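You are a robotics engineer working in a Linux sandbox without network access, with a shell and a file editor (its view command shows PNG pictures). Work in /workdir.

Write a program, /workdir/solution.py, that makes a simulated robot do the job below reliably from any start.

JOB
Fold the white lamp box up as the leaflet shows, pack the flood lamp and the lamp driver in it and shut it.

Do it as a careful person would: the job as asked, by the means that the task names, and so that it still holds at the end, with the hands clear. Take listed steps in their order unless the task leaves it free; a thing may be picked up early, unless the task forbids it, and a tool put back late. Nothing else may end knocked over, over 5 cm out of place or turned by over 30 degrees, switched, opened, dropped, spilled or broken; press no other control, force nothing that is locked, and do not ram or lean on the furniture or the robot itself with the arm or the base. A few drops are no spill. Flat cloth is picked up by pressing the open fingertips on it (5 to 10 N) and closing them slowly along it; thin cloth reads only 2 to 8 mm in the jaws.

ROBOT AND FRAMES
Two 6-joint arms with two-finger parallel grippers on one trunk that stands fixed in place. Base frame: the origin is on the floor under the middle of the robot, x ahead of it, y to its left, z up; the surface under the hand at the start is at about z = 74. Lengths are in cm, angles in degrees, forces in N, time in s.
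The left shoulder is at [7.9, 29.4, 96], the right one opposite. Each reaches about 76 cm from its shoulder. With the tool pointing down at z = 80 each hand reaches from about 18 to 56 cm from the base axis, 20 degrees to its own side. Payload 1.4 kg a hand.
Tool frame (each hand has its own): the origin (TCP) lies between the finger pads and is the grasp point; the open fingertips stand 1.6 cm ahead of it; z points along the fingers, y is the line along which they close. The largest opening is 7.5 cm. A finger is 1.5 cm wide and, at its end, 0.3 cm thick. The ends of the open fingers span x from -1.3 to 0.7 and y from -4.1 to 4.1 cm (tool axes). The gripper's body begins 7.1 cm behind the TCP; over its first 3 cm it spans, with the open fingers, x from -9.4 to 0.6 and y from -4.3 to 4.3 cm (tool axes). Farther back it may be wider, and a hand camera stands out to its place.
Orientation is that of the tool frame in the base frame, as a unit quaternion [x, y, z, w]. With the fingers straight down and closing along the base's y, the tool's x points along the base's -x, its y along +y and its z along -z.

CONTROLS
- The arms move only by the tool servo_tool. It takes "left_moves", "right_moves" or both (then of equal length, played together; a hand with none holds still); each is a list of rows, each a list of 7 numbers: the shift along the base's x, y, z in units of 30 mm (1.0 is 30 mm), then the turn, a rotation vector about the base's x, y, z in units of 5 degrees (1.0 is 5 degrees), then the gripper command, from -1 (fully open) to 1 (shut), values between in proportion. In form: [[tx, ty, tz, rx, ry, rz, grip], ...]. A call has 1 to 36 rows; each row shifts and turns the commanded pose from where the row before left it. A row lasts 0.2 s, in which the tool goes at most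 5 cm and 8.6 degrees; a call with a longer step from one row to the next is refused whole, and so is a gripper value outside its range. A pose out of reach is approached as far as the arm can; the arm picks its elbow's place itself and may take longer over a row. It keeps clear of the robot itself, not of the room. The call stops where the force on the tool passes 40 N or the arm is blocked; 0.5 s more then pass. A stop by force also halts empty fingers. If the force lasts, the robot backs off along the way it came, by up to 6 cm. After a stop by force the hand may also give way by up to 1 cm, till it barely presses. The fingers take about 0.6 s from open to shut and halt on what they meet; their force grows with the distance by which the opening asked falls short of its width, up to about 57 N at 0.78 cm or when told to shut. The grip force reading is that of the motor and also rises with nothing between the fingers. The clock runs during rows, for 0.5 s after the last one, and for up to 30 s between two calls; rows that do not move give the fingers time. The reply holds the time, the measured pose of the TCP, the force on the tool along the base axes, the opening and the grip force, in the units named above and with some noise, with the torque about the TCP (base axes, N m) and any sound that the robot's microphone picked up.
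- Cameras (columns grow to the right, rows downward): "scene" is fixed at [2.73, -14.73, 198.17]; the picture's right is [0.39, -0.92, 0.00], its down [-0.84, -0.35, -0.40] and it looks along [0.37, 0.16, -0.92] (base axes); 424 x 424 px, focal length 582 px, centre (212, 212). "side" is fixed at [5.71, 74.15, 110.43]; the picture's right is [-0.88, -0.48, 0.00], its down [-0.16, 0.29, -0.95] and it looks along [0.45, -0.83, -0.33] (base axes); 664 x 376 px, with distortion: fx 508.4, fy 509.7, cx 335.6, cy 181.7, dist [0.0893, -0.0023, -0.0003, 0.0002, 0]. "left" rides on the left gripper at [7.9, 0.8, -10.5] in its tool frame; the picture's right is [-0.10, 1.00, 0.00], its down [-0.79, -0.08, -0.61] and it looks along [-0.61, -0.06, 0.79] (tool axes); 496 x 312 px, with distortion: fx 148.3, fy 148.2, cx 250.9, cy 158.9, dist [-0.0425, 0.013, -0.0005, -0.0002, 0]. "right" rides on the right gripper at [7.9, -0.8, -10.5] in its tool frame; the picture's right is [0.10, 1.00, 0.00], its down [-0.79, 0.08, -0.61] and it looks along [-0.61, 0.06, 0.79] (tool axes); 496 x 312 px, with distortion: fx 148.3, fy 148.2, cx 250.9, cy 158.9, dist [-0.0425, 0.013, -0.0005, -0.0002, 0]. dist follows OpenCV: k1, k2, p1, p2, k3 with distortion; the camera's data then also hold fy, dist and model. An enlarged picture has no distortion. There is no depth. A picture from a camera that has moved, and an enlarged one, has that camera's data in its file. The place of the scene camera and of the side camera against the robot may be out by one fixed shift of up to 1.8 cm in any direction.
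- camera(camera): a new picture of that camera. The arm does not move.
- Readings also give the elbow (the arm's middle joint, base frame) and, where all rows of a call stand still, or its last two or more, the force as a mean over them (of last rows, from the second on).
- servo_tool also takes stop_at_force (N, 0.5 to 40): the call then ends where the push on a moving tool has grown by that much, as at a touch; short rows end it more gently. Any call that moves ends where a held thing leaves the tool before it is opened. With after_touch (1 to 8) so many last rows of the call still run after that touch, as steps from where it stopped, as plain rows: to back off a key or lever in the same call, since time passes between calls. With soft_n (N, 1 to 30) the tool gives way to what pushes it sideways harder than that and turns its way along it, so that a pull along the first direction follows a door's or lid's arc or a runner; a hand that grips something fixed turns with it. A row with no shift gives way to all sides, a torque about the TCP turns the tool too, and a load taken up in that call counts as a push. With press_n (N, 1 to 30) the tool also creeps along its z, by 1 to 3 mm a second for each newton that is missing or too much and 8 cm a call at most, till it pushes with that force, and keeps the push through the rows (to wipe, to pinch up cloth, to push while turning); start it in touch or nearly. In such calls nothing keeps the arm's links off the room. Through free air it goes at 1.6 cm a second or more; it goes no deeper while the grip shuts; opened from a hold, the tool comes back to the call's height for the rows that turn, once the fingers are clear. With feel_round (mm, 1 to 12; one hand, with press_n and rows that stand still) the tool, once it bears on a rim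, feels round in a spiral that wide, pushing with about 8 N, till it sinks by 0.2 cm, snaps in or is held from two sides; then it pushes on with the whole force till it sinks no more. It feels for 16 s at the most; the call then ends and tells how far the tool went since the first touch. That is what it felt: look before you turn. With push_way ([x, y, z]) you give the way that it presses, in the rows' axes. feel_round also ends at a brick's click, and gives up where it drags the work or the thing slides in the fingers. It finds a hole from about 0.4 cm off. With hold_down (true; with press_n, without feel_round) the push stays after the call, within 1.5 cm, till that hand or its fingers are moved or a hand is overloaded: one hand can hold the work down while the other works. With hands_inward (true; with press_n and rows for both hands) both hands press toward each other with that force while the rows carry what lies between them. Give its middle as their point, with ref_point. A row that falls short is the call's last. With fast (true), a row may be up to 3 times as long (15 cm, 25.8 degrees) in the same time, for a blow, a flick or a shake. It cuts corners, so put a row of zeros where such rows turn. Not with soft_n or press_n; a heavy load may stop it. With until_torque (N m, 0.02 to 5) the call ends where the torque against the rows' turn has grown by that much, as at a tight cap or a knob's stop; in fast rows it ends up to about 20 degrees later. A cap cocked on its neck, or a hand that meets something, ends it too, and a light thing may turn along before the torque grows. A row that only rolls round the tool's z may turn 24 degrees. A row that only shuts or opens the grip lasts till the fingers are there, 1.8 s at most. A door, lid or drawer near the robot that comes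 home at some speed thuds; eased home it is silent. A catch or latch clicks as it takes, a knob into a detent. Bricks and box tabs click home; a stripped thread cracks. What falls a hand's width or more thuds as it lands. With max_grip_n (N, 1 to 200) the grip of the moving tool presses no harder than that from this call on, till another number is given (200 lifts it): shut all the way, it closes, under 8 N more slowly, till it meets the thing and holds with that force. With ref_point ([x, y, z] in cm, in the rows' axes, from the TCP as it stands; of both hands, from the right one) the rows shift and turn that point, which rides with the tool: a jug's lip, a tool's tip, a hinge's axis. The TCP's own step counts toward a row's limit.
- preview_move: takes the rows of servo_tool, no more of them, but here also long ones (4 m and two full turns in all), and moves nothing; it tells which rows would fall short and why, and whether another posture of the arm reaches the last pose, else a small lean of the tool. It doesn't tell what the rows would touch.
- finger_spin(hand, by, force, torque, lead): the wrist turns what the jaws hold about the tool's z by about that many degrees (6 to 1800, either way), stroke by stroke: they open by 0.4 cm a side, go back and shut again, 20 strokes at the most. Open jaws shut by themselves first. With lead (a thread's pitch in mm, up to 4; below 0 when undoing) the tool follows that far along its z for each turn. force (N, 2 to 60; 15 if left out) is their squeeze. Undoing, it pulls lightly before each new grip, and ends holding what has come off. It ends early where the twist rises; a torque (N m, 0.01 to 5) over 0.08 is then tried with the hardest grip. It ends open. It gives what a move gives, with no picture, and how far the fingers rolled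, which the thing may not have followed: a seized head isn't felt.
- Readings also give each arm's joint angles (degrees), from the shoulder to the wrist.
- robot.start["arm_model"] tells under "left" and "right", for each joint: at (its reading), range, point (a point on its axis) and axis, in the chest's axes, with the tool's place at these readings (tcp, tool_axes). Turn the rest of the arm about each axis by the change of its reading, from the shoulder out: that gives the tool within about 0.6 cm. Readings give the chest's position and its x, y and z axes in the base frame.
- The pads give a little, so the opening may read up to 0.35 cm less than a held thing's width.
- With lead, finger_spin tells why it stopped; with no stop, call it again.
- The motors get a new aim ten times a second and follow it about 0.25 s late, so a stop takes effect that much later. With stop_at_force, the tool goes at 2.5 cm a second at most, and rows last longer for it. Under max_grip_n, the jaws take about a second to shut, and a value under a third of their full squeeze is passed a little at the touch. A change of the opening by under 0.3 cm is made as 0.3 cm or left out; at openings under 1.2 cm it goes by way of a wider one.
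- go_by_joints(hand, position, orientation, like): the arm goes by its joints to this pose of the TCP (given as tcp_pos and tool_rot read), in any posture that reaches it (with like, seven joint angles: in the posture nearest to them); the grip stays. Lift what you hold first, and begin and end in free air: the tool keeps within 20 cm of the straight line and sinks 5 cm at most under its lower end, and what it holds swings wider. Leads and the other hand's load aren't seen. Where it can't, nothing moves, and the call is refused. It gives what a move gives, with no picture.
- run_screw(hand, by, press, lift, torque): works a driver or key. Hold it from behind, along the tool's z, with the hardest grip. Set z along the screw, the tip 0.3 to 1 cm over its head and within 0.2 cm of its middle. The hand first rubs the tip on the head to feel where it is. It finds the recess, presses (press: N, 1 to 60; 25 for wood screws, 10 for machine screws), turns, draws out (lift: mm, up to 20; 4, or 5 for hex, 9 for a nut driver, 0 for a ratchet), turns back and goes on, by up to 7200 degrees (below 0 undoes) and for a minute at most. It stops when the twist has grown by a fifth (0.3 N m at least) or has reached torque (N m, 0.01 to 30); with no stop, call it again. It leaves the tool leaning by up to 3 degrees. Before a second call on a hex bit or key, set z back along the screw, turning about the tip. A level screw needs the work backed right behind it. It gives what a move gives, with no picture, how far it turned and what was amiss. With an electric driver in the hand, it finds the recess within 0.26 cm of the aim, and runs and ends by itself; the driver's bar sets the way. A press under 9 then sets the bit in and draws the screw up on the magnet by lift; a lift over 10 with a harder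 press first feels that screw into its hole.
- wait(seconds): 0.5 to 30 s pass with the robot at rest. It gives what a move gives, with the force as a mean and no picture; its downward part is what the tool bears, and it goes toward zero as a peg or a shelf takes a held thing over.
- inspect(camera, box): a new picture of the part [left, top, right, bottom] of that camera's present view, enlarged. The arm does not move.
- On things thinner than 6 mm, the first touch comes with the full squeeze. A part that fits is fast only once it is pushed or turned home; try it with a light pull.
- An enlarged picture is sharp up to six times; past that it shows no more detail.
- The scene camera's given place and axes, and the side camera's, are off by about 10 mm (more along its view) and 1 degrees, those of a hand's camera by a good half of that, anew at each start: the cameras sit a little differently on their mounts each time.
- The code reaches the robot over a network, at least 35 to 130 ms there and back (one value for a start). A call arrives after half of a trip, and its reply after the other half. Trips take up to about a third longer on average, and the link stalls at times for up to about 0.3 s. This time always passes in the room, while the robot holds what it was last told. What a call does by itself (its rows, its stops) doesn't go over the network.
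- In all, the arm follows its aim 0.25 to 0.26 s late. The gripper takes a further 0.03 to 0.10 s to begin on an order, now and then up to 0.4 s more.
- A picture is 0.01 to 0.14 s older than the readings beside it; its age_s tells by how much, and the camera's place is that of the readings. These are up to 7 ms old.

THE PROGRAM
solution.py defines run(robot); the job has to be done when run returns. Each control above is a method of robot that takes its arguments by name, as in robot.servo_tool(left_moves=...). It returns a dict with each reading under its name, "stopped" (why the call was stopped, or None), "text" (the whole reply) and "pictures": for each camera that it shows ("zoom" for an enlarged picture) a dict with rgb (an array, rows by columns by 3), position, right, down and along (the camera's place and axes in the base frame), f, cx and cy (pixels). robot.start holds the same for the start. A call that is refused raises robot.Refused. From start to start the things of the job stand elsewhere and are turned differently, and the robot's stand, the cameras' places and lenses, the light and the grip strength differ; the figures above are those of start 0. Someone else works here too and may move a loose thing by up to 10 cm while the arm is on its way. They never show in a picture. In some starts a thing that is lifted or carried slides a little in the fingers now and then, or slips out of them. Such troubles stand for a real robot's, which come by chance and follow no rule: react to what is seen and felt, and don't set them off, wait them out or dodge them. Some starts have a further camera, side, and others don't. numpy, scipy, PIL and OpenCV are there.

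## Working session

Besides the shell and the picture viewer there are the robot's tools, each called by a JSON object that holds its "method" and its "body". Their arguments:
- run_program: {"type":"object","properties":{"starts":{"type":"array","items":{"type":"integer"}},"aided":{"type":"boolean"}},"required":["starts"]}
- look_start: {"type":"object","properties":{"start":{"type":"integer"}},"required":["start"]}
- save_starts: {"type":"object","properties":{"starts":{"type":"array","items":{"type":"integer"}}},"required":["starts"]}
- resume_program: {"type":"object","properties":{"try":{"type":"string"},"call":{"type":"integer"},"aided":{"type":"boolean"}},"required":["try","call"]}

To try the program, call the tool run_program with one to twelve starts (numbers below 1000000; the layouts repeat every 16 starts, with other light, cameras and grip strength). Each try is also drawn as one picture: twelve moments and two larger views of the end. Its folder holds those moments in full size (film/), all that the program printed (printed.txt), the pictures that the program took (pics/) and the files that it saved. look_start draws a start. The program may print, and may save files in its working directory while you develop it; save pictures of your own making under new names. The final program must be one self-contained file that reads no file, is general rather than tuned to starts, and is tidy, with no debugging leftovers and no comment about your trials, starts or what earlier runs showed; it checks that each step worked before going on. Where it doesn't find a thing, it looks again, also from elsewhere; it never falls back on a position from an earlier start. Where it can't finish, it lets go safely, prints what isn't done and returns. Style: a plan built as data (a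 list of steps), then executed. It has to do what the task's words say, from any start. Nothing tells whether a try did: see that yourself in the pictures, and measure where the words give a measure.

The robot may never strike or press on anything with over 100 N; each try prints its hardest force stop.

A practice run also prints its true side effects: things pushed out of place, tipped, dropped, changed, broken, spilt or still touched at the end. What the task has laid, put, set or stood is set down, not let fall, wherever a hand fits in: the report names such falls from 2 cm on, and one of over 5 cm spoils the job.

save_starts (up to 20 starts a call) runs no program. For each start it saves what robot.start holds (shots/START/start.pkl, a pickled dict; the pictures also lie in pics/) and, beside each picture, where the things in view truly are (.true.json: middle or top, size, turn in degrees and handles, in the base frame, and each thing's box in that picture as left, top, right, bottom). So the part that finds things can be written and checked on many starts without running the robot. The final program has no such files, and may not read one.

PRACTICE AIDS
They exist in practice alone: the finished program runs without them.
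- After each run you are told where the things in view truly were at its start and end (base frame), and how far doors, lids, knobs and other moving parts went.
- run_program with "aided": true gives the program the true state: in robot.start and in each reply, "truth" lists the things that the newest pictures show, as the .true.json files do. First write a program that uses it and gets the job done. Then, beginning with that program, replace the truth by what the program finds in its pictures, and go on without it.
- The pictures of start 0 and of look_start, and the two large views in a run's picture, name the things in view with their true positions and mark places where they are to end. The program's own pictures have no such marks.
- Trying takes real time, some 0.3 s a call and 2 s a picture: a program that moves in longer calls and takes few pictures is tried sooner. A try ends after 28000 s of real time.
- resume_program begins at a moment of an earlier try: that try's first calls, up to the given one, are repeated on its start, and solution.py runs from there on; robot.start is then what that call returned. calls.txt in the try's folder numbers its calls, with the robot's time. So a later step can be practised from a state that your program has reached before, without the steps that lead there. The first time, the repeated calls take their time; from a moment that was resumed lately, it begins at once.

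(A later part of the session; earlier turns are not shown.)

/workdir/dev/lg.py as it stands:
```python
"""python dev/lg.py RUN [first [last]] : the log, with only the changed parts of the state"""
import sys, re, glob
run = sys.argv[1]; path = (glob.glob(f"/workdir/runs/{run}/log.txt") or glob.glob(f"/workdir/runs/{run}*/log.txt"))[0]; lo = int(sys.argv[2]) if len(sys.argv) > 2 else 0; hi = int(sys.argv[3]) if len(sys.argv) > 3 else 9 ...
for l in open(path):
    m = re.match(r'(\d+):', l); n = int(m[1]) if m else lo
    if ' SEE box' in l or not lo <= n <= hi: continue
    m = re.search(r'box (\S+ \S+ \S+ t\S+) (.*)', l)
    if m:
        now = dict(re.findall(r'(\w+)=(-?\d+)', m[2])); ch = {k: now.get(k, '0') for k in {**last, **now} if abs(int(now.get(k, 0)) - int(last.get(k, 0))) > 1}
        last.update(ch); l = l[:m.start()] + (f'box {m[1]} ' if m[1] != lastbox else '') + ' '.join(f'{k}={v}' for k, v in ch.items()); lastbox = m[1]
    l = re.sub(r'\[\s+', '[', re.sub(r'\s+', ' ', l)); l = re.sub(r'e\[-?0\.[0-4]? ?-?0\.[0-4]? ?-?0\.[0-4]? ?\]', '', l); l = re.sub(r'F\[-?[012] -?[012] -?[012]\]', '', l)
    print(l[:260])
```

```bash
cd /workdir && python dev/lg.py 052_start94 0 50 | cut -c1-220 | head -70
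```

```text
0:0s DO 0 find the flat box 
1:2s l[32. 16.8 20.1] r[31.9 -17. 20.1] box 36.7 -0.6 -34 t0 
4:5s l[41.7 33.2 14.9] r[41.6 -33.2 14.9] 
7:7s l[41.9 11. 14.2] r[41.9 -20.5 13.9] 
10:9s l[40.2 8.6 12.8] r[40. -17.9 12.8] 
13:12s l[38.9 8.5 13.1] r[38.9 -17.7 13. ] 
15:12s blank (36.6,-0.1,-32.5) true (36.7,-0.6,-34.0) edge 22.0 goal (34.0,4.0,-88.0) 7 {'ld': ('(36.0,-27.6,-12.0)', [35.5, -28.2, 74.9]), 'fl': ('(47.4,22.6,71.1)', [47.8, 21.9, 75.2])} 
15:12s DO 1 set the lamp driver aside 
16:16s r[13.3 -24.2 8.6]e[-1.2 -0.1 -0.4] l[-17. 17.9 16.1] 
19:17s r[13.6 -24.3 3.6]e[-1. -0.2 -0.4] 
20:19s r[14.4 -23.7 0.9] 
21:22s r[14.6 -23.6 2.8] 
22:23s r[21.5 -25.6 2.7] 
23:24s r[21. -25.6 2.6] 
24:25s r[21.3 -25.5 1. ]F[-2 0 4] 
25:28s r[21.1 -25.6 3.8] 
26:29s r[20.5 -25.9 10.6]e[1. -0. 0.6] 
26:29s DO 2 set the flood lamp aside 
27:31s l[-3.5 24.8 8.8] r[8.7 -22.5 16.1] 
30:32s l[-4. 24.5 3.6]e[-0.7 -0. -0.4] 
31:34s l[-3.2 24.9 1. ] 
32:38s l[-3.3 24.9 2.9] 
33:40s l[-2.9 25.2 10.5]e[0.5 -0. 0.5] 
33:40s DO 2 set the flood lamp aside 
34:43s l[-3.7 24.9 9.1] r[8.8 -22.4 16.1] 
36:43s DO 2 set the flood lamp aside 
37:46s l[5.4 28.6 9. ]F[-3 0 0] r[8.8 -22.4 16.1] 
40:47s l[4.3 28.1 3.7] 
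41:49s l[4.8 28.3 1. ] 
42:52s l[4.2 28.1 2.3] 
43:54s l[-14.3 30.3 2.4] 
44:55s l[-14.1 30.5 2.7] 
45:56s l[-14.3 30.3 1.1]F[-3 0 5] 
46:59s l[-14.5 30.2 3.8] 
47:60s l[-15.1 29.8 10.6]e[0.9 0.1 0.6] 
47:60s DO 3 lay the flat box crosswise 
48:62s l[-7.7 14.5 0.9]e[-0.8 0. -0.1] r[22.4 -9.9 0.6]e[-0.8 -0.2 -0.4] 
49:64s l[-7.2 14.7 -0.5]e[-0.2 -0.1 -0.5]F[-1 0 9] r[22.9 -9.3 -0.3]F[0 -1 13] 
50:69s l[-5.3 13.3 -0.2]F[-3 6 5] r[21.4 -7.8 -0.2]F[0 -7 5] box 37.1 -0.9 -34 t0 
```

```bash
cd /workdir && python dev/lg.py 052_start94 278 346 | cut -c1-220; grep -h "TEXT" runs/052_*/log.txt | grep -v click | cut -c1-220 | sed 's/^[0-9:s]* *//' | sort | uniq -c | sort -rn | head -30
```

```text
279:540s l[-6.8 23.7 16.1] r[-5. -24.2 15.9]e[0.5 0.1 -0.1] box 38.9 -0.5 -3 t0 front=89 back=89 lfe=89 lbe=89 lo=90 lt=95 li=84 rfe=89 rbe=89 ro=90 rt=88 ri=91
281:540s SAW (38.2,0.2,-1.5) err -0.5 -0.0 -0.7 tuck+14 lw+5 rw+6 0.001/0.76 
281:540s CP after 28 
281:540s DO 29 fold the left wing in 
282:545s r[5.3 -15.9 11.9] l[1.9 20.9 15.1] 
283:547s r[4.8 -6.3 9.6] box 38.9 0.9 0 t0 rw=2
284:551s r[5.3 -6.3 9.7] box 38.5 1.0 -2 t0 back=91
286:551s SAW (38.3,1.6,-0.6) err 0.0 -0.1 -0.8 tuck+14 lw+5 rw+5 0.006/0.56 
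287:553s l[7.2 15.6 9.9]e[-0.4 0.1 -0.6] 
288:554s l[7.4 11. 9.7] 
289:560s l[4.9 4.4 10.1]e[0.2 -0.6 0.3] box 36.9 -0.3 10 t0 rw=14
290:564s l[2.2 20.7 15.2] box 36.8 -0.3 11 t0 
291:567s l[-3.2 21.3 14. ] 
293:567s SAW (36.7,0.5,12.7) err 0.0 0.2 -0.4 tuck+13 lw+6 0.011/0.71 
293:567s DO 29 set the box square before the robot 
294:572s r[-1.4 -21.4 15.4] box 36.7 -0.2 10 t0 rw=0
295:577s l[-5.7 3.2 7.6]e[-0.5 0.3 -0.4] r[-10.1 -23. 16. ] 
296:580s l[-5.4 2.3 3.9]e[0. -0.5 -0.1]F[-1 1 4] box 37.0 -0.2 10 t0 
297:584s l[-0.4 2.2 9.2] box 40.4 -0.3 -4 t0 front=91
298:587s l[0.7 15.9 12.9] 
300:587s SAW (39.9,0.5,-2.1) err -0.3 0.0 -0.3 tuck+8 lw+6 rw+7 0.000/0.81 
300:587s DO 29 fold the left wing in 
301:592s r[4.8 -16.1 11.5]e[-0.3 -0.1 -0.5] l[1.9 21. 15. ] 
302:593s r[4.9 -6.2 9.8] 
303:597s r[5.4 -6.1 9.9] 
305:597s SAW (40.2,0.4,-2.7) err 0.0 -0.1 -0.9 tuck+8 rw+7 0.001/0.53 
306:599s l[7.4 15.5 10.1] 
307:601s l[7.3 11.1 9.8] 
308:606s l[4.6 4.5 9.8] box 40.3 -0.3 -4 t0 lw=170
309:611s l[2.3 20.8 15.2] lw=93
310:614s l[-3.1 21.5 13.8] 
312:614s SAW (40.2,0.4,-2.2) err 0.1 -0.1 -0.4 tuck+8 lw+5 rw+8 0.000/0.70 
312:614s DO 30 fold the tuck flap 
313:618s l[6.7 1.8 20. ] 
314:622s l[2. 2.1 14.7]e[0.6 0.1 0.5]F[-4 1 4] tuck=124
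315:625s l[0.4 17. 22.2] tuck=65
317:625s SAW (39.4,1.2,-2.5) err -0.7 0.7 -0.7 tuck-11 rw+9 0.001/0.67 
317:625s DO 31 fold the right wing in 
318:629s r[3.1 -21.4 15.4] 
319:633s l[-5.3 6.1 8.8] r[2. -21.2 14.9] 
320:634s l[-5. 4.1 4.4] 
321:638s l[-4.8 4. 4.3]F[-2 1 4] box 40.2 -0.3 -3 t0 
323:638s SAW (39.8,0.1,-1.6) err -0.2 -0.3 -0.8 tuck-11 0.000/0.64 
324:640s r[7.6 -15.5 10.5] 
325:642s r[7.4 -11.2 9.8] 
326:648s r[5. -4.8 9.9] box 40.2 -0.2 -3 t0 rw=161
327:652s r[2.1 -20.9 15.2] 
328:655s r[-3.2 -21.5 13.9] 
330:655s SAW (39.8,0.2,-2.1) err -0.2 -0.3 -1.3 rw-74 0.001/0.74 
330:655s CP after 31 
330:655s DO 32 shut the lid 
331:659s l[-5.2 20.1 15. ] rw=88
333:659s SAW (39.7,0.7,-1.6) err -0.3 0.2 -0.8 0.000/0.75 
334:663s l[2.5 -1.4 19.9] r[7.3 -0.7 13.8] 
335:666s l[0.6 -1.2 14.8]e[1.1 -0.2 1. ]F[0 0 3] tuck=115 lid=11
336:668s r[4.7 -1.2 13.7]F[3 0 0] tuck=117
337:672s l[-4.3 -1.1 7.4] r[-1.5 -1.1 9.3]F[1 -1 3] tuck=115 lid=67
338:674s l[-8.2 -0.7 8.6] tuck=104 lid=69
339:676s l[-5.6 18.3 13.9] 
340:678s r[-2.4 -1.5 5.8]e[0. -0.5 -0.7]F[0 -2 8] front=89 tuck=88 lid=91
342:686s r[-2. -17.9 13.9] 
343:689s l[-7.9 23.1 15.9]e[0.5 -0. -0.1] r[-7.5 -24.9 15.8]e[-0.5 0. -0.2] 
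345:689s SAW (39.6,0.7,-1.5) err -0.4 0.1 -0.7 0.000/0.85 
345:689s ALL DONE 
     14 TEXT stopped in row 3 (left hand): the held thing left the tool; the commanded pose is now the measured one
     11 TEXT stopped in row 3 (right hand): the held thing left the tool; the commanded pose is now the measured one
      6 TEXT right hand out of reach, approached as far as the arm can: row 1 (row 1: the arm would meet the robot's body; short by 0.6 cm and 0.0 degrees)
      4 TEXT stopped in row 3 (right hand): the force on the tool passed its limit at 40 N (the readings are from after the stop); the commanded pose is now the measured one
      3 TEXT stopped in row 1 (left hand): the held thing left the tool; the commanded pose is now the measured one
      2 TEXT stopped in row 2 (right hand): the held thing left the tool; the commanded pose is now the measured one
      2 TEXT stopped in row 1 (right hand): the held thing left the tool; the commanded pose is now the measured one
      1 TEXT the right forearm leant on something, up to 39 N | stopped in row 11 (right hand): the arm was blocked; the commanded pose is now the measured one
      1 TEXT the right forearm leant on something, up to 15 N | stopped in row 11 (right hand): the arm was blocked; the commanded pose is now the measured one
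      1 TEXT the right forearm leant on something, up to 13 N | stopped in row 11 (right hand): the arm was blocked; the commanded pose is now the measured one
      1 TEXT stopped in row 9 (right hand): the held thing left the tool; the commanded pose is now the measured one
      1 TEXT stopped in row 9 (left hand): the force on the tool passed its limit at 40 N (the readings are from after the stop); the commanded pose is now the measured one
      1 TEXT stopped in row 3 (left hand): the force on the tool passed its limit at 40 N (the readings are from after the stop); the commanded pose is now the measured one
      1 TEXT right hand out of reach, approached as far as the arm can: row 7 (row 7: joint 4 at its end (1 is at the shoulder); short by 0.9 cm and 0.0 degrees)
      1 TEXT right hand out of reach, approached as far as the arm can: row 7 (row 7: joint 4 at its end (1 is at the shoulder); short by 0.5 cm and 4.0 degrees)
      1 TEXT right hand out of reach, approached as far as the arm can: row 3 (row 3: the arm would meet the robot's body; short by 0.6 cm and 0.0 degrees)
      1 TEXT right hand out of reach, approached as far as the arm can: row 1 (row 1: joint 4 at its end (1 is at the shoulder); short by 4.4 cm and 1.0 degrees)
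      1 TEXT right hand out of reach, approached as far as the arm can: row 1 (row 1: joint 4 at its end (1 is at the shoulder); short by 3.3 cm and 1.0 degrees)
      1 TEXT right hand out of reach, approached as far as the arm can: row 1 (row 1: joint 4 at its end (1 is at the shoulder); short by 1.7 cm and 10.0 degrees)
      1 TEXT right hand out of reach, approached as far as the arm can: row 1 (row 1: joint 4 at its end (1 is at the shoulder); short by 1.2 cm and 7.0 degrees)
      1 TEXT left hand out of reach, approached as far as the arm can: row 6 (row 6: the arm would meet the robot's body; short by 0.6 cm and 1.0 degrees)
      1 TEXT left hand out of reach, approached as far as the arm can: row 20 (row 20: the arm would meet the other arm; short by 0.4 cm and 0.0 degrees)
      1 TEXT left hand out of reach, approached as far as the arm can: row 18 (row 18: the arm would meet the other arm; short by 1.7 cm and 0.0 degrees)
      1 TEXT left hand out of reach, approached as far as the arm can: row 1 (row 1: the arm would meet the robot's body; short by 1.2 cm and 3.0 degrees)
      1 TEXT left hand out of reach, approached as far as the arm can: row 1 (row 1: the arm would meet the other arm; short by 2.1 cm and 4.0 degrees)
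      1 TEXT left hand out of reach, approached as far as the arm can: row 1 (row 1: the arm would meet the other arm; short by 0.4 cm and 0.0 degrees)
```

```bash
cd /workdir && cat src/c_model.py src/d_view.py src/d_witems.py src/e_eyes.py
```

```text
CARD = 0.2
HALF_WIDTH, HALF_LENGTH, HEIGHT = 5.1, 8.58, 6.19
EAR_HINGE, WING_HINGE, LID_DEPTH = 8.35, 7.75, 9.93


def mirrored(points, sx=1, sy=1):
    return [(sx * x, sy * y) for x, y in points]


def symmetric(half):
    return half + mirrored(half[::-1], sy=-1)


def cut_pattern():
    """The flat blank: for each panel its parent, a point on its crease, its outward way and its outline."""
    ear = [(5.3, 8.35), (5.3, 12.5), (5.7, 12.93), (9.6, 12.93), (11.05, 10.45), (11.15, 8.35)]
    wing = [(11.5, 7.75), (11.8, 9.2), (12.6, 10.5), (14.1, 12.1), (15.8, 12.98), (19.05, 12.98), (20.9, 7.75)]
    corner = [(24.55 + 2.3 * sin(a), 5.03 + 2.3 * cos(a)) for a in (0, 30, 60, 90)]
    notch = [(-11.27, 1.05), (-10.53, 0.74), (-10.22, 0.0)]
    panels = {
        'floor': (None, None, None, symmetric([(-5.1, 8.58), (5.1, 8.58)])),
        'back': ('floor', (5.1, 0), (1, 0), symmetric([(5.1, 8.35), (11.3, 8.35)])),
        'front': ('floor', (-5.1, 0), (-1, 0), symmetric([(-5.1, 8.35), (-11.27, 8.35)] + notch)),
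        'lid': ('back', (11.3, 0), (1, 0), symmetric([(11.3, 7.75), (21.23, 7.75)])),
        'tuck': ('lid', (21.23, 0), (1, 0), symmetric([(21.23, 7.33)] + corner))}
    for side, name in NAME.items():
        for part, parent, crease, outline in (
                ('front ear', 'front', 8.35, mirrored(ear, sx=-1)),
                ('back ear', 'back', 8.35, ear),
                ('wing', 'lid', 7.75, wing),
                ('outer', 'floor', 8.58, [(5.2, 8.58), (5.2, 14.77), (-5.2, 14.77), (-5.2, 8.58)]),
                ('top', name + ' outer', 14.77, [(4.9, 14.77), (4.9, 15.26), (-4.9, 15.26), (-4.9, 14.77)]),
                ('inner', name + ' top', 15.26, [(4.9, 15.26), (4.65, 21.15), (-4.65, 21.15), (-4.9, 15.26)])):
            panels[f'{name} {part}'] = (parent, (0, side * crease), (0, side), mirrored(outline, sy=side))
    return panels


PANELS = cut_pattern()


def folded(angles):
    """For each panel, the turn and the shift that take it from the flat blank to its place in the box frame."""
    places = {'floor': (np.eye(3), np.zeros(3))}
    for name, (parent, point, way, _) in list(PANELS.items())[1:]:
        point, fold = vec(*point, CARD / 2), turn(way[1] * angles[name], -way[0] * angles[name])
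        axes, shift = places[parent]
        places[name] = axes @ fold, axes @ (point - fold @ point) + shift
    return places


def on_panel(angles, name, point):
    """Where a point given in the flat blank has got to."""
    axes, shift = folded(angles)[name]
    return np.asarray(point, float) @ axes.T + shift


def rim(name, spacing):
    """Points along a panel's outline in the flat blank, with the outward direction at each."""
    outline = np.array(PANELS[name][3], float)
    sense = np.sign(cv2.contourArea(outline.astype(np.float32), True))
    points, ways = [], []
    for a, b in zip(outline, np.roll(outline, -1, axis=0)):
        length = np.linalg.norm(b - a)
        count = int(round(length / spacing))
        points += [(*(a + (b - a) * (k + 0.5) / count), CARD / 2) for k in range(count)]
        ways += [(sense * (b[1] - a[1]) / max(length, 1e-6), sense * (a[0] - b[0]) / max(length, 1e-6), 0)] * count
    return np.reshape(points, (-1, 3)), np.reshape(ways, (-1, 3))


def on_blank(points, margin=0.0):
    """Which of these points of the box frame lie on the flat blank, or within margin of it."""
    outlines = [np.float32(panel[3]) for panel in PANELS.values()]
    return np.array([max(cv2.pointPolygonTest(o, (float(p[0]), float(p[1])), True) for o in outlines) >= -margin for p in points])


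def blank_outline():
    points, ways = map(np.vstack, zip(*(rim(name, 0.35) for name in PANELS)))
    free = ~on_blank(points + 0.6 * ways, 0.4)
    return points[free], ways[free]


OUTLINE, OUTWARD = blank_outline()
MIDDLE = np.array([5.0, 0.0, 0.0])


class View:
    """A picture with its camera. axes holds the picture's right, down and viewing direction as columns."""

    def __init__(self, picture):
        self.rgb = np.asarray(picture['rgb'], np.float32)
        self.place = vec(*picture['position'])
        self.axes = Rotation.from_matrix(np.array([picture[k] for k in ('right', 'down', 'along')], float).T).as_matrix()
        self.focal = vec(picture['f'], picture.get('fy') or picture['f'])
        self.centre = vec(picture['cx'], picture['cy'])
        self.lens = vec(*picture['dist']) if picture.get('dist') is not None else np.zeros(5)
        red, green, _ = cv2.split(cv2.GaussianBlur(self.rgb, (0, 0), 0.8))
        self.green = (green - red) / (green + red + 6)
        self.light = self.rgb[..., 0].copy()
        self.clear = np.ones(self.light.shape, np.float32)

    def nudged(self, change):
        """The camera's place and axes after a small shift and turn."""
        return self.place + change[:3], turn(*change[3:6]) @ self.axes

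    def project(self, points, camera=None):
        """Pixel positions; far outside the picture for what lies behind or beside the camera."""
        place, axes = camera or (self.place, self.axes)
        local = (points - place) @ axes
        depth = np.maximum(local[..., 2], 0.4 * np.linalg.norm(local[..., :2], axis=-1) + 1e-6)
        x, y = local[..., 0] / depth, local[..., 1] / depth
        k1, k2, p1, p2, k3 = self.lens
        r2 = x * x + y * y
        scale = 1 + r2 * (k1 + r2 * (k2 + r2 * k3))
        bent = np.stack([x * scale + 2 * p1 * x * y + p2 * (r2 + 2 * x * x), y * scale + p1 * (r2 + 2 * y * y) + 2 * p2 * x * y], -1)
        return bent * self.focal + self.centre

    def on_level(self, pixels, z):
        """The points at height z that show at these pixels."""
        flat = cv2.undistortPoints(((pixels - self.centre) / self.focal).reshape(-1, 1, 2), np.eye(3), self.lens)
        rays = np.insert(flat.reshape(pixels.shape), 2, 1, axis=-1) @ self.axes.T
        return self.place + rays * (z - self.place[2]) / np.minimum(rays[..., 2:], -1e-3)

    @staticmethod
    def read(image, pixels):
        """Values at pixel positions, 0 outside the picture."""
        grid = (pixels.reshape(len(pixels), -1, 2) - 0.5).astype(np.float32)
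        return cv2.remap(image, grid[..., 0], grid[..., 1], cv2.INTER_LINEAR).reshape(pixels.shape[:-1] + image.shape[2:])

    def card(self):
        """1 where the picture shows something white, -1 where it shows the green table, else 0."""
        table = self.green > 0.14
        white = (self.green < 0.07) & (self.light > 0.6 * np.percentile(self.light, 97))
        return (white.astype(np.float32) - table) * self.clear


def table_grid(cell, xs=(0.0, 90.0), ys=(-66.0, 66.0), z=TABLE):
    x, y = np.meshgrid(np.arange(*xs, cell), np.arange(*ys, cell), indexing='ij')
    return np.stack([x, y, np.full_like(x, z)], -1)


def search_blank(view):
    """The best place for the flat blank in one picture, over all places and headings, and its score."""
    cell, half = 0.5, 52
    grid = table_grid(cell, (-10, 76), (-62, 62))
    seen = view.read(view.card(), view.project(grid))
    best = (0.0, None)
    for yaw in range(-180, 180, 3):
        shape = np.zeros((2 * half + 1, 2 * half + 1), np.uint8)
        for panel in PANELS.values():
            corners = (np.c_[panel[3], np.zeros(len(panel[3]))] - MIDDLE) @ turn(z=yaw).T / cell + half
            cv2.fillPoly(shape, [np.int32(corners[:, 1::-1].round())], 1)
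        inside = shape - cv2.erode(shape, np.ones((15, 15)))
        outside = cv2.dilate(shape, np.ones((11, 11))) - shape
        scores = [cv2.matchTemplate(seen, np.float32(band / band.sum()), cv2.TM_CCORR) for band in (inside, outside)]
        score = np.minimum(scores[0], -scores[1])
        i, j = np.unravel_index(np.argmax(score), score.shape)
        if score[i, j] > best[0]:
            best = (float(score[i, j]), Frame(*(grid[i + half, j + half] - turn(z=yaw) @ MIDDLE)[:2], yaw))
    return best


def image_normals(view, points, outward, along, camera):
    """Pixel positions of edge points, and the unit direction across the edge, pointing outward."""
    pixels = view.project(points, camera)
    tangent = view.project(points + 0.05 * along, camera) - pixels
    normal = np.c_[tangent[:, 1], -tangent[:, 0]] / (np.linalg.norm(tangent, axis=1)[:, None] + 1e-9)
    return pixels, normal * np.sign(np.sum((view.project(points + 0.05 * outward, camera) - pixels) * normal, axis=1))[:, None]


def fit_outline(view, blank):
    """Moves the camera till the flat blank's outline lies on the edges between card and table.

    Returns the camera's place and axes in the blank's frame, or None if too little of the outline fits.
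    """
    points, outward = blank.to_base(OUTLINE), OUTWARD @ blank.axes.T
    change, index = np.zeros(6), np.arange(len(points))
    for reach in (18, 12, 8, 5, 3, 3):
        pixels, normal = image_normals(view, points, outward, np.cross([0, 0, 1], outward), view.nudged(change))
        steps = np.arange(-reach - 4, reach + 4.1, 0.5)
        line = pixels[:, None] + normal[:, None] * steps[:, None]
        light, green, clear = (view.read(image, line) for image in (view.light, view.green, view.clear))
        drop = (light[:, 5:-11] - light[:, 11:-5]) / (light[:, :-16] + 20)
        drop *= (green[:, 16:] > 0.12) & (green[:, :-16] < 0.08) & (clear[:, 16:] * clear[:, :-16] > 0.99)
        best = np.argmax(drop * (1 - 0.5 * np.abs(steps[8:-8]) / reach), axis=1)
        found = drop[index, best] > 0.25
        if found.sum() < 60:
            return None
        near = np.arange(-5, 6)
        slope = np.maximum(light[index[:, None], best[:, None] + 7 + near] - light[index[:, None], best[:, None] + 9 + near], 0) ** 2
        target = pixels + normal * (steps[8:-8][best] + 0.5 * slope @ near / (slope.sum(axis=1) + 1e-9))[:, None]

        def misfit(c):
            across = np.sum((view.project(points[found], view.nudged(c)) - target[found]) * normal[found], axis=1)
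            return np.r_[across, c * vec(0.3, 0.3, 0.3, 0.1, 0.1, 0.1)]
        result = least_squares(misfit, change, loss='cauchy', f_scale=max(0.4, reach / 8))
        change = result.x
    if np.sum(np.abs(result.fun[:-6]) < 0.7) < max(110, 0.8 * found.sum()):
        return None
    place, axes = view.nudged(change)
    return blank.from_base(place), blank.axes.T @ axes


LAMP, DRIVER = 'flood lamp', 'lamp driver'
SIZE = {LAMP: vec(5.6, 5.0, 2.4), DRIVER: vec(7.0, 3.2, 1.8)}
ROUNDING = {LAMP: 0.55, DRIVER: 0.25}
COMPASS = np.array([(cos(a), sin(a)) for a in range(0, 360, 15)])


class Item(NamedTuple):
    """The lamp or the driver as seen: its place, its size along that frame's axes, and how badly that fits."""
    frame: Frame
    size: np.ndarray
    misfit: float


def fit_item(view, name, size, reach, middle, scale):
    """Fits a rounded block to a silhouette, given by how far it reaches in each direction of the picture."""
    core = corners((-0.5, 0.5), (-0.5, 0.5), (0, 1)) * (size - 2 * ROUNDING[name]) + [0, 0, ROUNDING[name]]

    def misfit(values):
        return ((view.project(Frame(*values).to_base(core)) @ COMPASS.T).max(axis=0) - reach) / scale + ROUNDING[name]
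    result = min((least_squares(misfit, [*middle[:2], yaw], x_scale=[1, 1, 15], max_nfev=12) for yaw in (0, 60, 120)),
                 key=lambda fit: fit.cost)
    return Item(Frame(*result.x), size, float(np.sqrt(np.mean(result.fun ** 2))))


def spot_of(view, pixel):
    """The point just above the table that shows at this pixel, and the pixels to a cm there."""
    middle = view.on_level(pixel, TABLE + 1)
    return middle, view.focal[0] / ((middle - view.place) @ view.axes[:, 2])


def solid_things(view, white):
    """What is neither table nor card, which is at least this white. The sides of things mirror some of the table's green."""
    table, span = np.float32(view.green > 0.14), (int(view.focal[0] / 3),) * 2
    plain = view.green < np.maximum(0.11, 0.56 * cv2.blur(view.green * table, span) / (cv2.blur(table, span) + 0.01))
    bright = plain & (view.light > white * np.percentile(view.light, 99))
    _, labels, stats, middles = cv2.connectedComponentsWithStats(np.uint8(bright), connectivity=4)
    large = [k for k in np.flatnonzero(stats[1:, 4] > 30) + 1 if stats[k, 4] > 30 * spot_of(view, middles[k])[1] ** 2]
    grain = np.ones((1 + 2 * int(1 + view.focal[0] / 300),) * 2, np.uint8)
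    solid = plain & (cv2.dilate(np.uint8(np.isin(labels, large)), grain) == 0)
    return cv2.morphologyEx(np.uint8(solid), cv2.MORPH_OPEN, grain) | (view.clear == 0)


def find_items(view):
    """The lamp and the driver, by name, as far as this picture shows them."""
    found, by_table = {}, cv2.dilate(np.float32(view.green > 0.14), np.ones((7, 7)))
    for contour in (contour for white in (0.55, 0.75)
                    for contour in cv2.findContours(solid_things(view, white), cv2.RETR_LIST, cv2.CHAIN_APPROX_NONE)[0]):
        pixels = contour[:, 0] + 0.5
        reach = (pixels @ COMPASS.T).max(axis=0) + 0.3
        middle, scale = spot_of(view, (pixels.min(axis=0) + pixels.max(axis=0)) / 2)
        if not (4 < (reach[:12] + reach[12:]).max() / scale < 16 and 8 < middle[0] < 65 and -64 < middle[1] < 54) \
                or cv2.contourArea(contour, True) > 0 or view.read(view.clear, pixels).min() < 0.7 \
                or pixels.min() < 1 or np.any(pixels.max(axis=0) > np.array(view.light.shape[::-1]) - 1):
            continue
        name, item = min(((name, fit_item(view, name, SIZE[name], reach, middle, scale)) for name in SIZE), key=lambda fit: fit[1].misfit)
        item = item._replace(misfit=item.misfit * (2 - view.read(by_table, pixels).mean()))
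        if item.misfit < (found[name].misfit if name in found else 0.2 + 0.5 / scale):
            found[name] = item
    return found
TOUCH_LEVEL = TABLE - 0.3
FINGER = ((1.6, -0.5, 0.27), (-1.0, -3.1, 0.7), (-2.6, -5.2, 1.3), (-4.3, -9.0, 2.0), (-7.0, -9.8, 2.5))


def hand_parts(gap, whole):
    """Convex pieces of a hand in its tool frame: those its own camera sees, or the whole of it."""
    parts = [np.vstack([corners((x, 0.6), (k * gap / 2, k * (gap / 2 + thick)), (z,)) for z, x, thick in pair])
             for k in (1, -1) for pair in zip(FINGER, FINGER[1:])]
    parts.append(corners((-9.8, 0.8), (-4.8, 4.8), (-5.6, -9.5)))
    if whole:
        parts += [corners((-7.6, -1.1), (-3.3, 3.3), (-9, -21)), corners((-2, 8), (-1.4, 1.4), (-11.4, -13)),
                  corners((7, 10.8), (-2.2, 2.2), (-10, -13.7))]
    return parts


class HandCamera:
    """A hand's camera: its mount as told, and what has been learned about the mount's error."""

    def __init__(self, arm, picture):
        view = View(picture)
        self.arm, self.error = arm, np.zeros(6)
        self.place, self.axes = (view.place - arm.place) @ arm.axes, arm.axes.T @ view.axes

    def mount(self, error):
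        return self.place + error[:3], turn(*error[3:]) @ self.axes

    def joints(self, view):
        """The arm's joint readings when this picture was taken."""
        axes = view.axes @ self.axes.T
        return inverse(self.arm.side, view.place - axes @ self.place, axes)[0]

    def pose(self, joints, joint_errors, mount_error):
        place, axes = forward(self.arm.side, joints + joint_errors)[:2]
        mount_place, mount_axes = self.mount(mount_error)
        return place + axes @ mount_place, axes @ mount_axes


class Eyes:
    """Takes pictures, learns the errors of joints and camera mounts from them, and finds things."""

    def __init__(self, robot, arms):
        self.robot, self.arms = robot, arms
        self.cameras = {side: HandCamera(arms[side], robot.start['pictures'][NAME[side]]) for side in NAME}
        self.sightings, self.blanks, self.touches = [], [], []

    def look(self, side, part=None):
        """A new picture of a hand's camera, placed where the camera truly is, with the hands masked."""
        camera = self.cameras[side]
        if part:
            view = View(self.robot.inspect(camera=NAME[side], box=part)['pictures']['zoom'])
        else:
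            view = View(self.robot.camera(camera=NAME[side])['pictures'][NAME[side]])
        view.side, view.joints = side, camera.joints(view)
        self.place(view)
        for arm in self.arms.values():
            self.mask(view, arm, whole=arm.side != side)
        return view

    def place(self, view):
        camera = self.cameras[view.side]
        view.place, view.axes = camera.pose(view.joints, camera.arm.errors, camera.error)

    @staticmethod
    def mask(view, arm, whole):
        place, axes, joints, _ = forward(arm.side, (arm.joints if whole else view.joints) + arm.errors)
        parts = [part @ axes.T + place for part in hand_parts(arm.gap, whole)]
        if whole:
            cube = corners(*[(-3.6, 3.6)] * 3)
            parts += [cube + a + (b - a) * t for a, b in zip(joints[2:4], joints[3:5]) for t in np.linspace(0, 1, 6)]
        hidden = np.zeros(view.light.shape, np.uint8)
        for part in parts:
            if np.max((part - view.place) @ view.axes[:, 2] / np.linalg.norm(part - view.place, axis=1)) > 0.4:
                cv2.fillConvexPoly(hidden, cv2.convexHull(np.int32(view.project(part))), 1)
        view.clear[cv2.dilate(hidden, np.ones((7, 7))) > 0] = 0

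    def find_blank(self, views, guess=None):
        """The flat blank's place from pictures taken while it lay still. Each of them also calibrates its arm."""
        seen = []
        for view in views:
            fit = guess and fit_outline(view, guess)
            if not fit:
                score, rough = search_blank(view)
                fit = score > 0.25 and fit_outline(view, rough)
            if fit:
                axes = view.axes @ fit[1].T
                yaw = np.degrees(np.arctan2(axes[1, 0], axes[0, 0]))
                guess = Frame(*(view.place - turn(z=yaw) @ fit[0])[:2], yaw)
                seen.append((view.side, view.joints, *fit, len(self.blanks)))
        if not seen:
            return None
        self.sightings += seen
        self.blanks.append(vec(guess.x, guess.y, guess.yaw))
        self.calibrate()
        for view in views:
            self.place(view)
        return Frame(*self.blanks[-1])

    def felt(self, sides):
        """These hands' fingertips bear on the table, which tells how high they truly are."""
        for side in sides:
            arm = self.arms[side]
            if arm.force[2] > 3.5 and abs(arm.pose().tip[2] - TOUCH_LEVEL) < 1:
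                self.touches.append((side, arm.joints))
        self.calibrate()

    def calibrate(self):
        spread = vec(1.0, 1.5, 1.5, 2.0, 2.0, 3.0, 0.4, 0.4, 0.4, 0.4, 0.4, 0.4)

        def misfit(values):
            errors, blanks = dict(zip(NAME, values[:24].reshape(2, 12))), [Frame(*b) for b in values[24:].reshape(-1, 3)]
            terms = [errors[side] / spread for side in NAME]
            for side, joints, place, axes, when in self.sightings:
                told_place, told_axes = self.cameras[side].pose(joints, errors[side][:6], errors[side][6:])
                terms += [(blanks[when].to_base(place) - told_place) / 0.18, turn_of(blanks[when].axes @ axes @ told_axes.T) / 0.35]
            for side, joints in self.touches:
                place, axes = forward(side, joints + errors[side][:6])[:2]
                terms.append(((place + axes @ TIP)[2:] - TOUCH_LEVEL) / 0.08)
            return np.concatenate(terms)
        first = np.concatenate([np.r_[self.arms[side].errors, self.cameras[side].error] for side in NAME] + self.blanks)
        result = least_squares(misfit, first, loss='soft_l1', f_scale=2.0, max_nfev=12)
        for side, errors in zip(NAME, result.x[:24].reshape(2, 12)):
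            self.arms[side].correct(errors[:6])
            self.cameras[side].error = errors[6:]
        self.blanks = list(result.x[24:].reshape(-1, 3))
```

```bash
cd /workdir && cat src/e_track.py
```

```text
NAMES = list(PANELS)
CREASES = NAMES[1:]
SPACING, TURNS = 0.4, 12
CAMERA_SPREAD = vec(0.25, 0.25, 0.25, 0.5, 0.5, 0.5)


def panel_rims():
    """Points along all cut edges and creases of the flat blank: place, direction, panel, and whether on that panel's crease."""
    rows = []
    for index, name in enumerate(NAMES):
        for point, way in zip(*rim(name, SPACING)):
            beyond = [other for other in NAMES if other != name
                      and cv2.pointPolygonTest(np.float32(PANELS[other][3]), tuple(map(float, (point + 0.08 * way)[:2])), False) > 0]
            if not any(PANELS[other][0] == name for other in beyond):
                rows.append((point, np.cross([0, 0, 1], way), index, PANELS[name][0] in beyond))
    return tuple(map(np.array, zip(*rows)))


def panel_map():
    """For each square millimetre of the flat blank, the number of its panel."""
    numbers = np.full((600, 600), -1, np.int16)
    for index, name in enumerate(NAMES):
        cv2.fillPoly(numbers, [np.int32(np.round(np.array(PANELS[name][3])[:, ::-1] * 10 + 300))], index)
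    return numbers


RIM, ALONG_RIM, RIM_PANEL, ON_CREASE = panel_rims()
PANEL_MAP = panel_map()
BORDER, BORDER_PANEL = map(np.concatenate, zip(*(
    ([(*(a + (b - a) * share), CARD / 2) for a, b in zip(outline, np.roll(outline, -1, axis=0)) for share in (0, 1 / 3, 2 / 3)], [index] * 3 * len(outline))
    for index, outline in enumerate(np.array(panel[3]) for panel in PANELS.values()))))


class Shape:
    """The box in the base frame, for a state: x, y, heading and the angles of all creases."""

    def __init__(self, state):
        box, places = Frame(*state[:3]), folded(dict(zip(CREASES, state[3:])))
        self.axes = box.axes @ np.array([places[name][0] for name in NAMES])
        self.shifts = box.to_base([places[name][1] for name in NAMES])
        self.points = self.placed(RIM, RIM_PANEL)
        self.sharp = ~ON_CREASE | (np.abs(np.r_[0, state[3:]][RIM_PANEL]) > 25)

    def placed(self, points, panels):
        return np.einsum('nij,nj->ni', self.axes[panels], points) + self.shifts[panels]

    def visible(self, eye):
        """Which rim points no other panel hides."""
        local = (np.vstack([eye, self.points])[None] - self.shifts[:, None]) @ self.axes - [0, 0, CARD / 2]
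        rays = local[:, 1:] - local[:, :1]
        share = -local[:, :1, 2] / (rays[..., 2] + 1e-9)
        panel, point = np.nonzero((share > 0) & (share < 1 - 0.45 / np.linalg.norm(self.points - eye, axis=1)))
        cells = np.clip((local[panel, 0, :2] + share[panel, point, None] * rays[panel, point, :2]) * 10 + 300.5, 0, 599).astype(int)
        seen = self.sharp.copy()
        seen[point[(PANEL_MAP[cells[:, 0], cells[:, 1]] == panel) & (panel != RIM_PANEL[point])]] = False
        return seen


def edge_filters():
    y, x = np.mgrid[-8:9, -8:9]
    for angle in np.arange(TURNS) * 180 / TURNS:
        along, across = x * cos(angle) + y * sin(angle), y * cos(angle) - x * sin(angle)
        kernel = across * np.exp(-0.5 * (along / 3) ** 2 - 0.5 * across ** 2)
        yield np.float32(2 * kernel / np.abs(kernel).sum())


class Evidence:
    """What a picture says about the box: its straight edges in each direction, and where something white hides the table."""

    def __init__(self, view, table, box):
        self.view, self.nudge = view, np.zeros(6)
        self.scale = view.focal[0] / min(np.linalg.norm(view.place - box.origin) ** 2 / 25, 25)
        white = np.percentile(view.light, 97)
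        shade = np.log(view.light + 0.2 * white)
        steps = np.array([np.abs(cv2.filter2D(shade, -1, kernel)) for kernel in edge_filters()])
        steps = np.maximum(steps - 0.6 * steps.max(axis=0), 0) * 2.5
        faint = max(0.03, 5 * np.median(steps.max(axis=0)[view.light > 0.5 * white]))
        self.edges = np.log1p((steps / faint) ** 2).clip(0, 6).astype(np.float32)
        self.near_edge = np.array([cv2.GaussianBlur(cv2.dilate(np.minimum(layer / 1.4, 1), np.ones((3, 3))), (0, 0), 0.8) for layer in self.edges])
        height, width = view.light.shape
        ground = view.on_level(np.dstack(np.meshgrid(np.arange(2.0, width, 4), np.arange(2.0, height, 4))), TABLE)
        on_table = cv2.resize(View.read(table.room, table.cells(ground) + 0.5), (width, height)) > 1.5
        green = view.green - np.median(view.green[view.light > 0.8 * white])
        self.hiding = (np.float32((green < 0.05) & (view.light > 0.35 * white) & on_table) - (green > 0.12)) * view.clear

    def trace(self, shape):
        """The visible rim points: their numbers, pixels, direction in the picture, apparent length in cm and pixels to a cm."""
        camera = self.view.nudged(self.nudge)
        index = np.flatnonzero(shape.visible(camera[0]))
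        pixels = self.view.project(shape.points[index], camera)
        inside = self.view.read(self.view.clear, np.vstack([pixels, [0, 0]]))[:-1] > 0.99
        index, pixels = index[inside], pixels[inside]
        ways = self.view.project(shape.placed(RIM[index] + 0.1 * ALONG_RIM[index], RIM_PANEL[index]), camera) - pixels
        rays = shape.points[index] - camera[0]
        scale = self.view.focal[0] / np.linalg.norm(rays, axis=1)
        facing = np.abs(np.sum(shape.axes[RIM_PANEL[index], :, 2] * rays, axis=1)) / np.linalg.norm(rays, axis=1)
        length = SPACING * np.minimum(np.linalg.norm(ways, axis=1) * 10 / scale, 1) * np.minimum(0.5 + 4 * facing, 1)
        return index, pixels, np.degrees(np.arctan2(ways[:, 1], ways[:, 0])), length, scale

    @staticmethod
    def read(layers, pixels, directions):
        layer = np.round(directions * TURNS / 180).astype(int) % TURNS
        return layers[layer, np.clip(pixels[..., 1].astype(int), 0, layers.shape[1] - 1), np.clip(pixels[..., 0].astype(int), 0, layers.shape[2] - 1)]

    def silhouette(self, shape):
        border = np.int32((self.view.project(shape.placed(BORDER, BORDER_PANEL), self.view.nudged(self.nudge)) - 0.5) * 16)
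        covered = np.zeros(self.hiding.shape, np.uint8)
        for index in range(len(NAMES)):
            cv2.fillPoly(covered, [border[BORDER_PANEL == index]], 1, shift=4)
        return covered

    def score(self, shape):
        """How well the shape agrees with the picture, in cm of edge."""
        _, pixels, directions, length, _ = self.trace(shape)
        edges = length @ (self.read(self.near_edge, pixels, directions) - 0.35)
        return edges + cv2.sumElems(cv2.bitwise_and(self.hiding, self.hiding, mask=self.silhouette(shape)))[0] / self.scale ** 2

    def matches(self, shape, reach):
        """For each visible rim point with an edge within reach (cm): its number, that edge's pixel, its normal and its weight."""
        index, pixels, directions, length, scale = self.trace(shape)
        normals, shares = np.c_[-sin(directions), cos(directions)], np.linspace(-1, 1, 31)
        line = pixels[:, None] + normals[:, None] * (np.maximum(reach * scale, 2.5)[:, None] * shares)[..., None]
        edges = self.read(self.edges, line, directions[:, None])
        best = np.argmax(edges * (1 - 0.6 * np.abs(shares)), axis=1)
        rows = np.arange(len(index))
        near = edges ** 4 * (np.linalg.norm(line - line[rows, best, None], axis=2) < 1.6) + 1e-9
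        targets = np.sum(line * near[..., None], axis=1) / near.sum(axis=1)[:, None]
        found = edges[rows, best] > 0.7
        return index[found], targets[found], (normals / np.hypot(0.6, 0.12 * scale)[:, None])[found], length[found] / 2.5


class Fit:
    """Fits the state of the box to some pictures."""

    def __init__(self, views, table, expected, spread):
        self.pictures = [Evidence(view, table, Frame(*expected[:3])) for view in views]
        self.expected, self.spread, self.state = expected, spread, expected.copy()

    def score(self, state):
        shape = Shape(state)
        return sum(picture.score(shape) for picture in self.pictures) - np.sum(np.log1p(((state - self.expected) / self.spread) ** 2))

    def choose(self, changes):
        best = max(changes, key=lambda change: self.score(self.state + change))
        self.state = self.state + best
        return best.any()

    def shift(self, sizes):
        """Moves and turns the whole box, in ever smaller steps."""
        for size in sizes:
            steps = np.eye(len(self.state))[:3] * vec(size, size, 4 * size)[:, None]
            for _ in range(8):
                if not self.choose([0 * steps[0], *steps, *-steps]):
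                    break

    def scan(self, name, angles):
        number = 3 + CREASES.index(name)
        self.choose(np.outer(np.r_[0, angles - self.state[number]], np.eye(len(self.state))[number]))

    def refine(self, reaches):
        """Least squares on the distances between rims and edges, with the cameras allowed to be a little off."""
        start, count = self.state.copy(), len(self.state)
        middle = np.r_[np.where(np.abs(start - self.expected) < 2 * self.spread, self.expected, start), np.zeros(6 * len(self.pictures))]
        spread = np.r_[self.spread, np.tile(CAMERA_SPREAD, len(self.pictures))]
        for reach in reaches:
            shape = Shape(self.state)
            matches = [picture.matches(shape, reach) for picture in self.pictures]

            def misfit(values):
                points = Shape(values[:count]).points
                return np.concatenate([np.sum((picture.view.project(points[index], picture.view.nudged(nudge)) - targets) * normals, axis=1)
                                       for picture, nudge, (index, targets, normals, _) in zip(self.pictures, values[count:].reshape(-1, 6), matches)])
            values = np.r_[self.state, np.ravel([picture.nudge for picture in self.pictures])]
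            errors, lengths = misfit(values), np.concatenate([match[3] for match in matches])
            slopes = np.array([misfit(values + 0.01 * step) - errors for step in np.diag(spread)]).T * 100
            change, off = np.zeros(len(values)), (values - middle) / spread
            for _ in range(6):
                weights = lengths / (1 + ((errors + slopes @ change) / max(1.2, 3 * reach)) ** 2)
                change = -np.linalg.solve(slopes.T * weights @ slopes + np.eye(len(values)), slopes.T * weights @ errors + off)
            values += change * spread
            self.state = values[:count]
            for picture, nudge in zip(self.pictures, values[count:].reshape(-1, 6)):
                picture.nudge = nudge

    def settle(self, starts, loose):
        """From states that are about in the right place to the exact one. The loose creases are tried at every angle."""
        def scan():
            for name in loose:
                self.scan(name, np.arange(-30 * ('ear' in name), 125, 5))
        found = []
        for self.state in starts:
            self.shift((2, 1, 0.5))
            scan()
            found.append(self.state)
        self.state = max(found, key=self.score)
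        self.refine((1, 0.6))
        scan()
        self.refine((0.5, 0.3))

    def search(self, start):
        """The rough state of a box that may be far from where it was expected."""
        self.spread, found = np.r_[8, 8, 30, self.spread[3:]], []
        for yaw in (0, -25, 25, -50, 50):
            self.state = start + yaw * np.eye(len(start))[2]
            self.shift((8, 4, 2))
            found.append(self.state)
        return max(found, key=self.score)

    def agrees(self):
        """Whether next to none of the silhouette lies on bare table, and most of the visible rims lie on edges."""
        shape, inside, lengths, on_edges = Shape(self.state), [], [], []
        for picture in self.pictures:
            _, pixels, directions, length, _ = picture.trace(shape)
            inside += list(picture.hiding[cv2.erode(picture.silhouette(shape), np.ones((3, 3))) > 0])
            lengths += list(length)
            on_edges += list(picture.read(picture.near_edge, pixels, directions))
        self.quality = (np.sum(np.less(inside, 0)) + 1) / (np.count_nonzero(inside) + 1), np.dot(lengths, on_edges) / (sum(lengths) + 10)
        as_expected = np.all(np.abs(self.state - self.expected)[:3] < (1.2, 1.2, 5))
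        return self.quality[0] < 0.015 and self.quality[1] > (0.42 if as_expected else 0.54)
```

```bash
cd /workdir && grep -n "leant" runs/0[45]*/log.txt | cut -c1-200; for d in $(grep -l leant runs/052_*/log.txt); do echo == $d; n=$(grep leant $d | head -1 | cut -d: -f1); python dev/lg.py $(basename $(dirname $d)) $((n-4)) $((n+4)) | cut -c1-230; done
```

```text
runs/047_start10/log.txt:173:175:372s   TEXT the right forearm leant on something, up to 9 N
runs/047_start13/log.txt:66:74:110s   TEXT the left forearm leant on something, up to 10 N | stopped in row 10 (right hand): the arm was blocked (forearm on the other arm); the commanded pose is now t
runs/047_start8/log.txt:147:154:317s   TEXT the right forearm leant on something, up to 5 N
runs/047_start8/log.txt:173:175:370s   TEXT the right forearm leant on something, up to 5 N
runs/051_start74/log.txt:125:128:263s   TEXT the right forearm leant on something, up to 13 N | stopped in row 11 (right hand): the arm was blocked; the commanded pose is now the measured one
runs/051_start75/log.txt:153:150:287s   TEXT the right forearm leant on something, up to 5 N
runs/052_start88/log.txt:117:120:257s   TEXT the right forearm leant on something, up to 39 N | stopped in row 11 (right hand): the arm was blocked; the commanded pose is now the measured one
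runs/052_start90/log.txt:110:111:234s   TEXT the right forearm leant on something, up to 15 N | stopped in row 11 (right hand): the arm was blocked; the commanded pose is now the measured one
runs/052_start92/log.txt:121:129:242s   TEXT the right forearm leant on something, up to 13 N | stopped in row 11 (right hand): the arm was blocked; the commanded pose is now the measured one
== runs/052_start88/log.txt
116:251s l[-2.2 3.3 1.1] box 39.0 0.7 -1 t0 front=72 back=72 tuck=3 lfe=92 lbe=94 rfe=-10 rbe=-13
117:253s l[-2.4 3.7 -0. ]F[0 -1 13] 
119:253s SAW (39.6,0.7,-0.8) err 0.0 0.1 0.7 0.000/0.86 
120:257s TEXT the right forearm leant on something, up to 39 N | stopped in row 11 (right hand): the arm was blocked; the commanded pose is now the measured one 
121:258s l[-2.6 3.5 -0.1]F[-1 0 15] 
121:258s r[9.8 -15.4 3.1] 
123:266s r[5.9 -5.6 4. ]e[1.4 -0. 1.6] back=57 rbe=151
124:269s r[3.9 -15.2 6.7]e[0.3 -0.2 0.7] back=67 rbe=86
== runs/052_start90/log.txt
107:227s l[-2.5 3.5 0.9] box 40.3 0.1 3 t0 front=72 back=73 tuck=3 lfe=92 lbe=96 rfe=-9 rbe=-15
108:229s l[-2.7 3.7 -0.1]e[-0.5 0.2 -0.3]F[0 -3 12] 
110:229s SAW (39.4,-0.2,2.2) err -0.2 0.1 0.1 0.000/0.83 
111:234s TEXT the right forearm leant on something, up to 15 N | stopped in row 11 (right hand): the arm was blocked; the commanded pose is now the measured one 
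112:235s l[-2.6 3.8 -0.2]e[-0.5 0.2 -0.4]F[-1 -2 16] 
112:235s r[9.5 -14.5 1.6] 
113:243s r[5.9 -5.5 3.7]e[1.4 0.1 1.3] back=56 rbe=152
114:246s r[3.8 -15.3 5.9] back=68 rbe=86
== runs/052_start92/log.txt
125:236s l[-2.3 3.4 1. ] box 41.2 -0.8 1 t0 front=71 back=69 tuck=4 lfe=90 lbe=92 rfe=-7 rbe=-12
126:238s l[-2.5 3.6 -0.2]F[2 -2 13] box 41.1 -0.8 1 t0 
128:238s SAW (40.1,-0.7,0.9) err -0.3 0.1 0.2 rw+5 0.000/0.79 
129:242s TEXT the right forearm leant on something, up to 13 N | stopped in row 11 (right hand): the arm was blocked; the commanded pose is now the measured one 
130:243s l[-2.6 3.7 -0.2]F[2 -1 14] 
130:243s r[9.6 -14.4 1.9] 
131:251s r[6.1 -5.6 3.7]e[1.6 -0. 1.3] box 41.1 -0.7 1 t0 back=56 rbe=154
132:254s r[4. -15.3 6. ] back=67 rbe=86
```

```bash
cd /workdir && grep -n -E "40 N|short by [1-9]" runs/052_*/log.txt | cut -c1-210; ls runs/052_start94 | head -20; cat runs/052_start94/printed.txt | head
```

```text
runs/052_start84/log.txt:58:67:113s   TEXT left hand out of reach, approached as far as the arm can: row 1 (row 1: the arm would meet the other arm; short by 2.1 cm and 4.0 degrees)
runs/052_start84/log.txt:89:97:191s   TEXT left hand out of reach, approached as far as the arm can: row 18 (row 18: the arm would meet the other arm; short by 1.7 cm and 0.0 degrees)
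runs/052_start85/log.txt:14:23:25s   TEXT right hand out of reach, approached as far as the arm can: row 1 (row 1: joint 4 at its end (1 is at the shoulder); short by 1.2 cm and 7.0 degrees)
runs/052_start85/log.txt:15:24:26s   TEXT right hand out of reach, approached as far as the arm can: row 1 (row 1: joint 4 at its end (1 is at the shoulder); short by 1.7 cm and 10.0 degrees)
runs/052_start85/log.txt:21:30:34s   TEXT right hand out of reach, approached as far as the arm can: row 1 (row 1: joint 4 at its end (1 is at the shoulder); short by 3.3 cm and 1.0 degrees)
runs/052_start85/log.txt:22:31:34s   TEXT right hand out of reach, approached as far as the arm can: row 1 (row 1: joint 4 at its end (1 is at the shoulder); short by 4.4 cm and 1.0 degrees)
runs/052_start87/log.txt:36:47:59s   TEXT stopped in row 9 (left hand): the force on the tool passed its limit at 40 N (the readings are from after the stop); the commanded pose is now the measured one
runs/052_start89/log.txt:145:140:310s   TEXT stopped in row 3 (left hand): the force on the tool passed its limit at 40 N (the readings are from after the stop); the commanded pose is now the measured one
runs/052_start89/log.txt:191:185:395s   TEXT stopped in row 3 (right hand): the force on the tool passed its limit at 40 N (the readings are from after the stop); the commanded pose is now the measured one
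runs/052_start90/log.txt:207:201:432s   TEXT stopped in row 3 (right hand): the force on the tool passed its limit at 40 N (the readings are from after the stop); the commanded pose is now the measured one
runs/052_start92/log.txt:37:52:59s   TEXT left hand out of reach, approached as far as the arm can: row 1 (row 1: the arm would meet the robot's body; short by 1.2 cm and 3.0 degrees)
runs/052_start92/log.txt:214:213:424s   TEXT stopped in row 3 (right hand): the force on the tool passed its limit at 40 N (the readings are from after the stop); the commanded pose is now the measured one
runs/052_start94/log.txt:215:210:430s   TEXT stopped in row 3 (right hand): the force on the tool passed its limit at 40 N (the readings are from after the stop); the commanded pose is now the measured one
calls.txt
cp_110.pkl
cp_141.pkl
cp_191.pkl
cp_244.pkl
cp_281.pkl
cp_330.pkl
cp_55.pkl
film
film.png
joints.pkl
log.txt
pics
printed.txt
solution.py
v_060_left1.pkl
v_060_right1.pkl
v_067_left1.pkl
v_067_right1.pkl
v_074_left1.pkl
```

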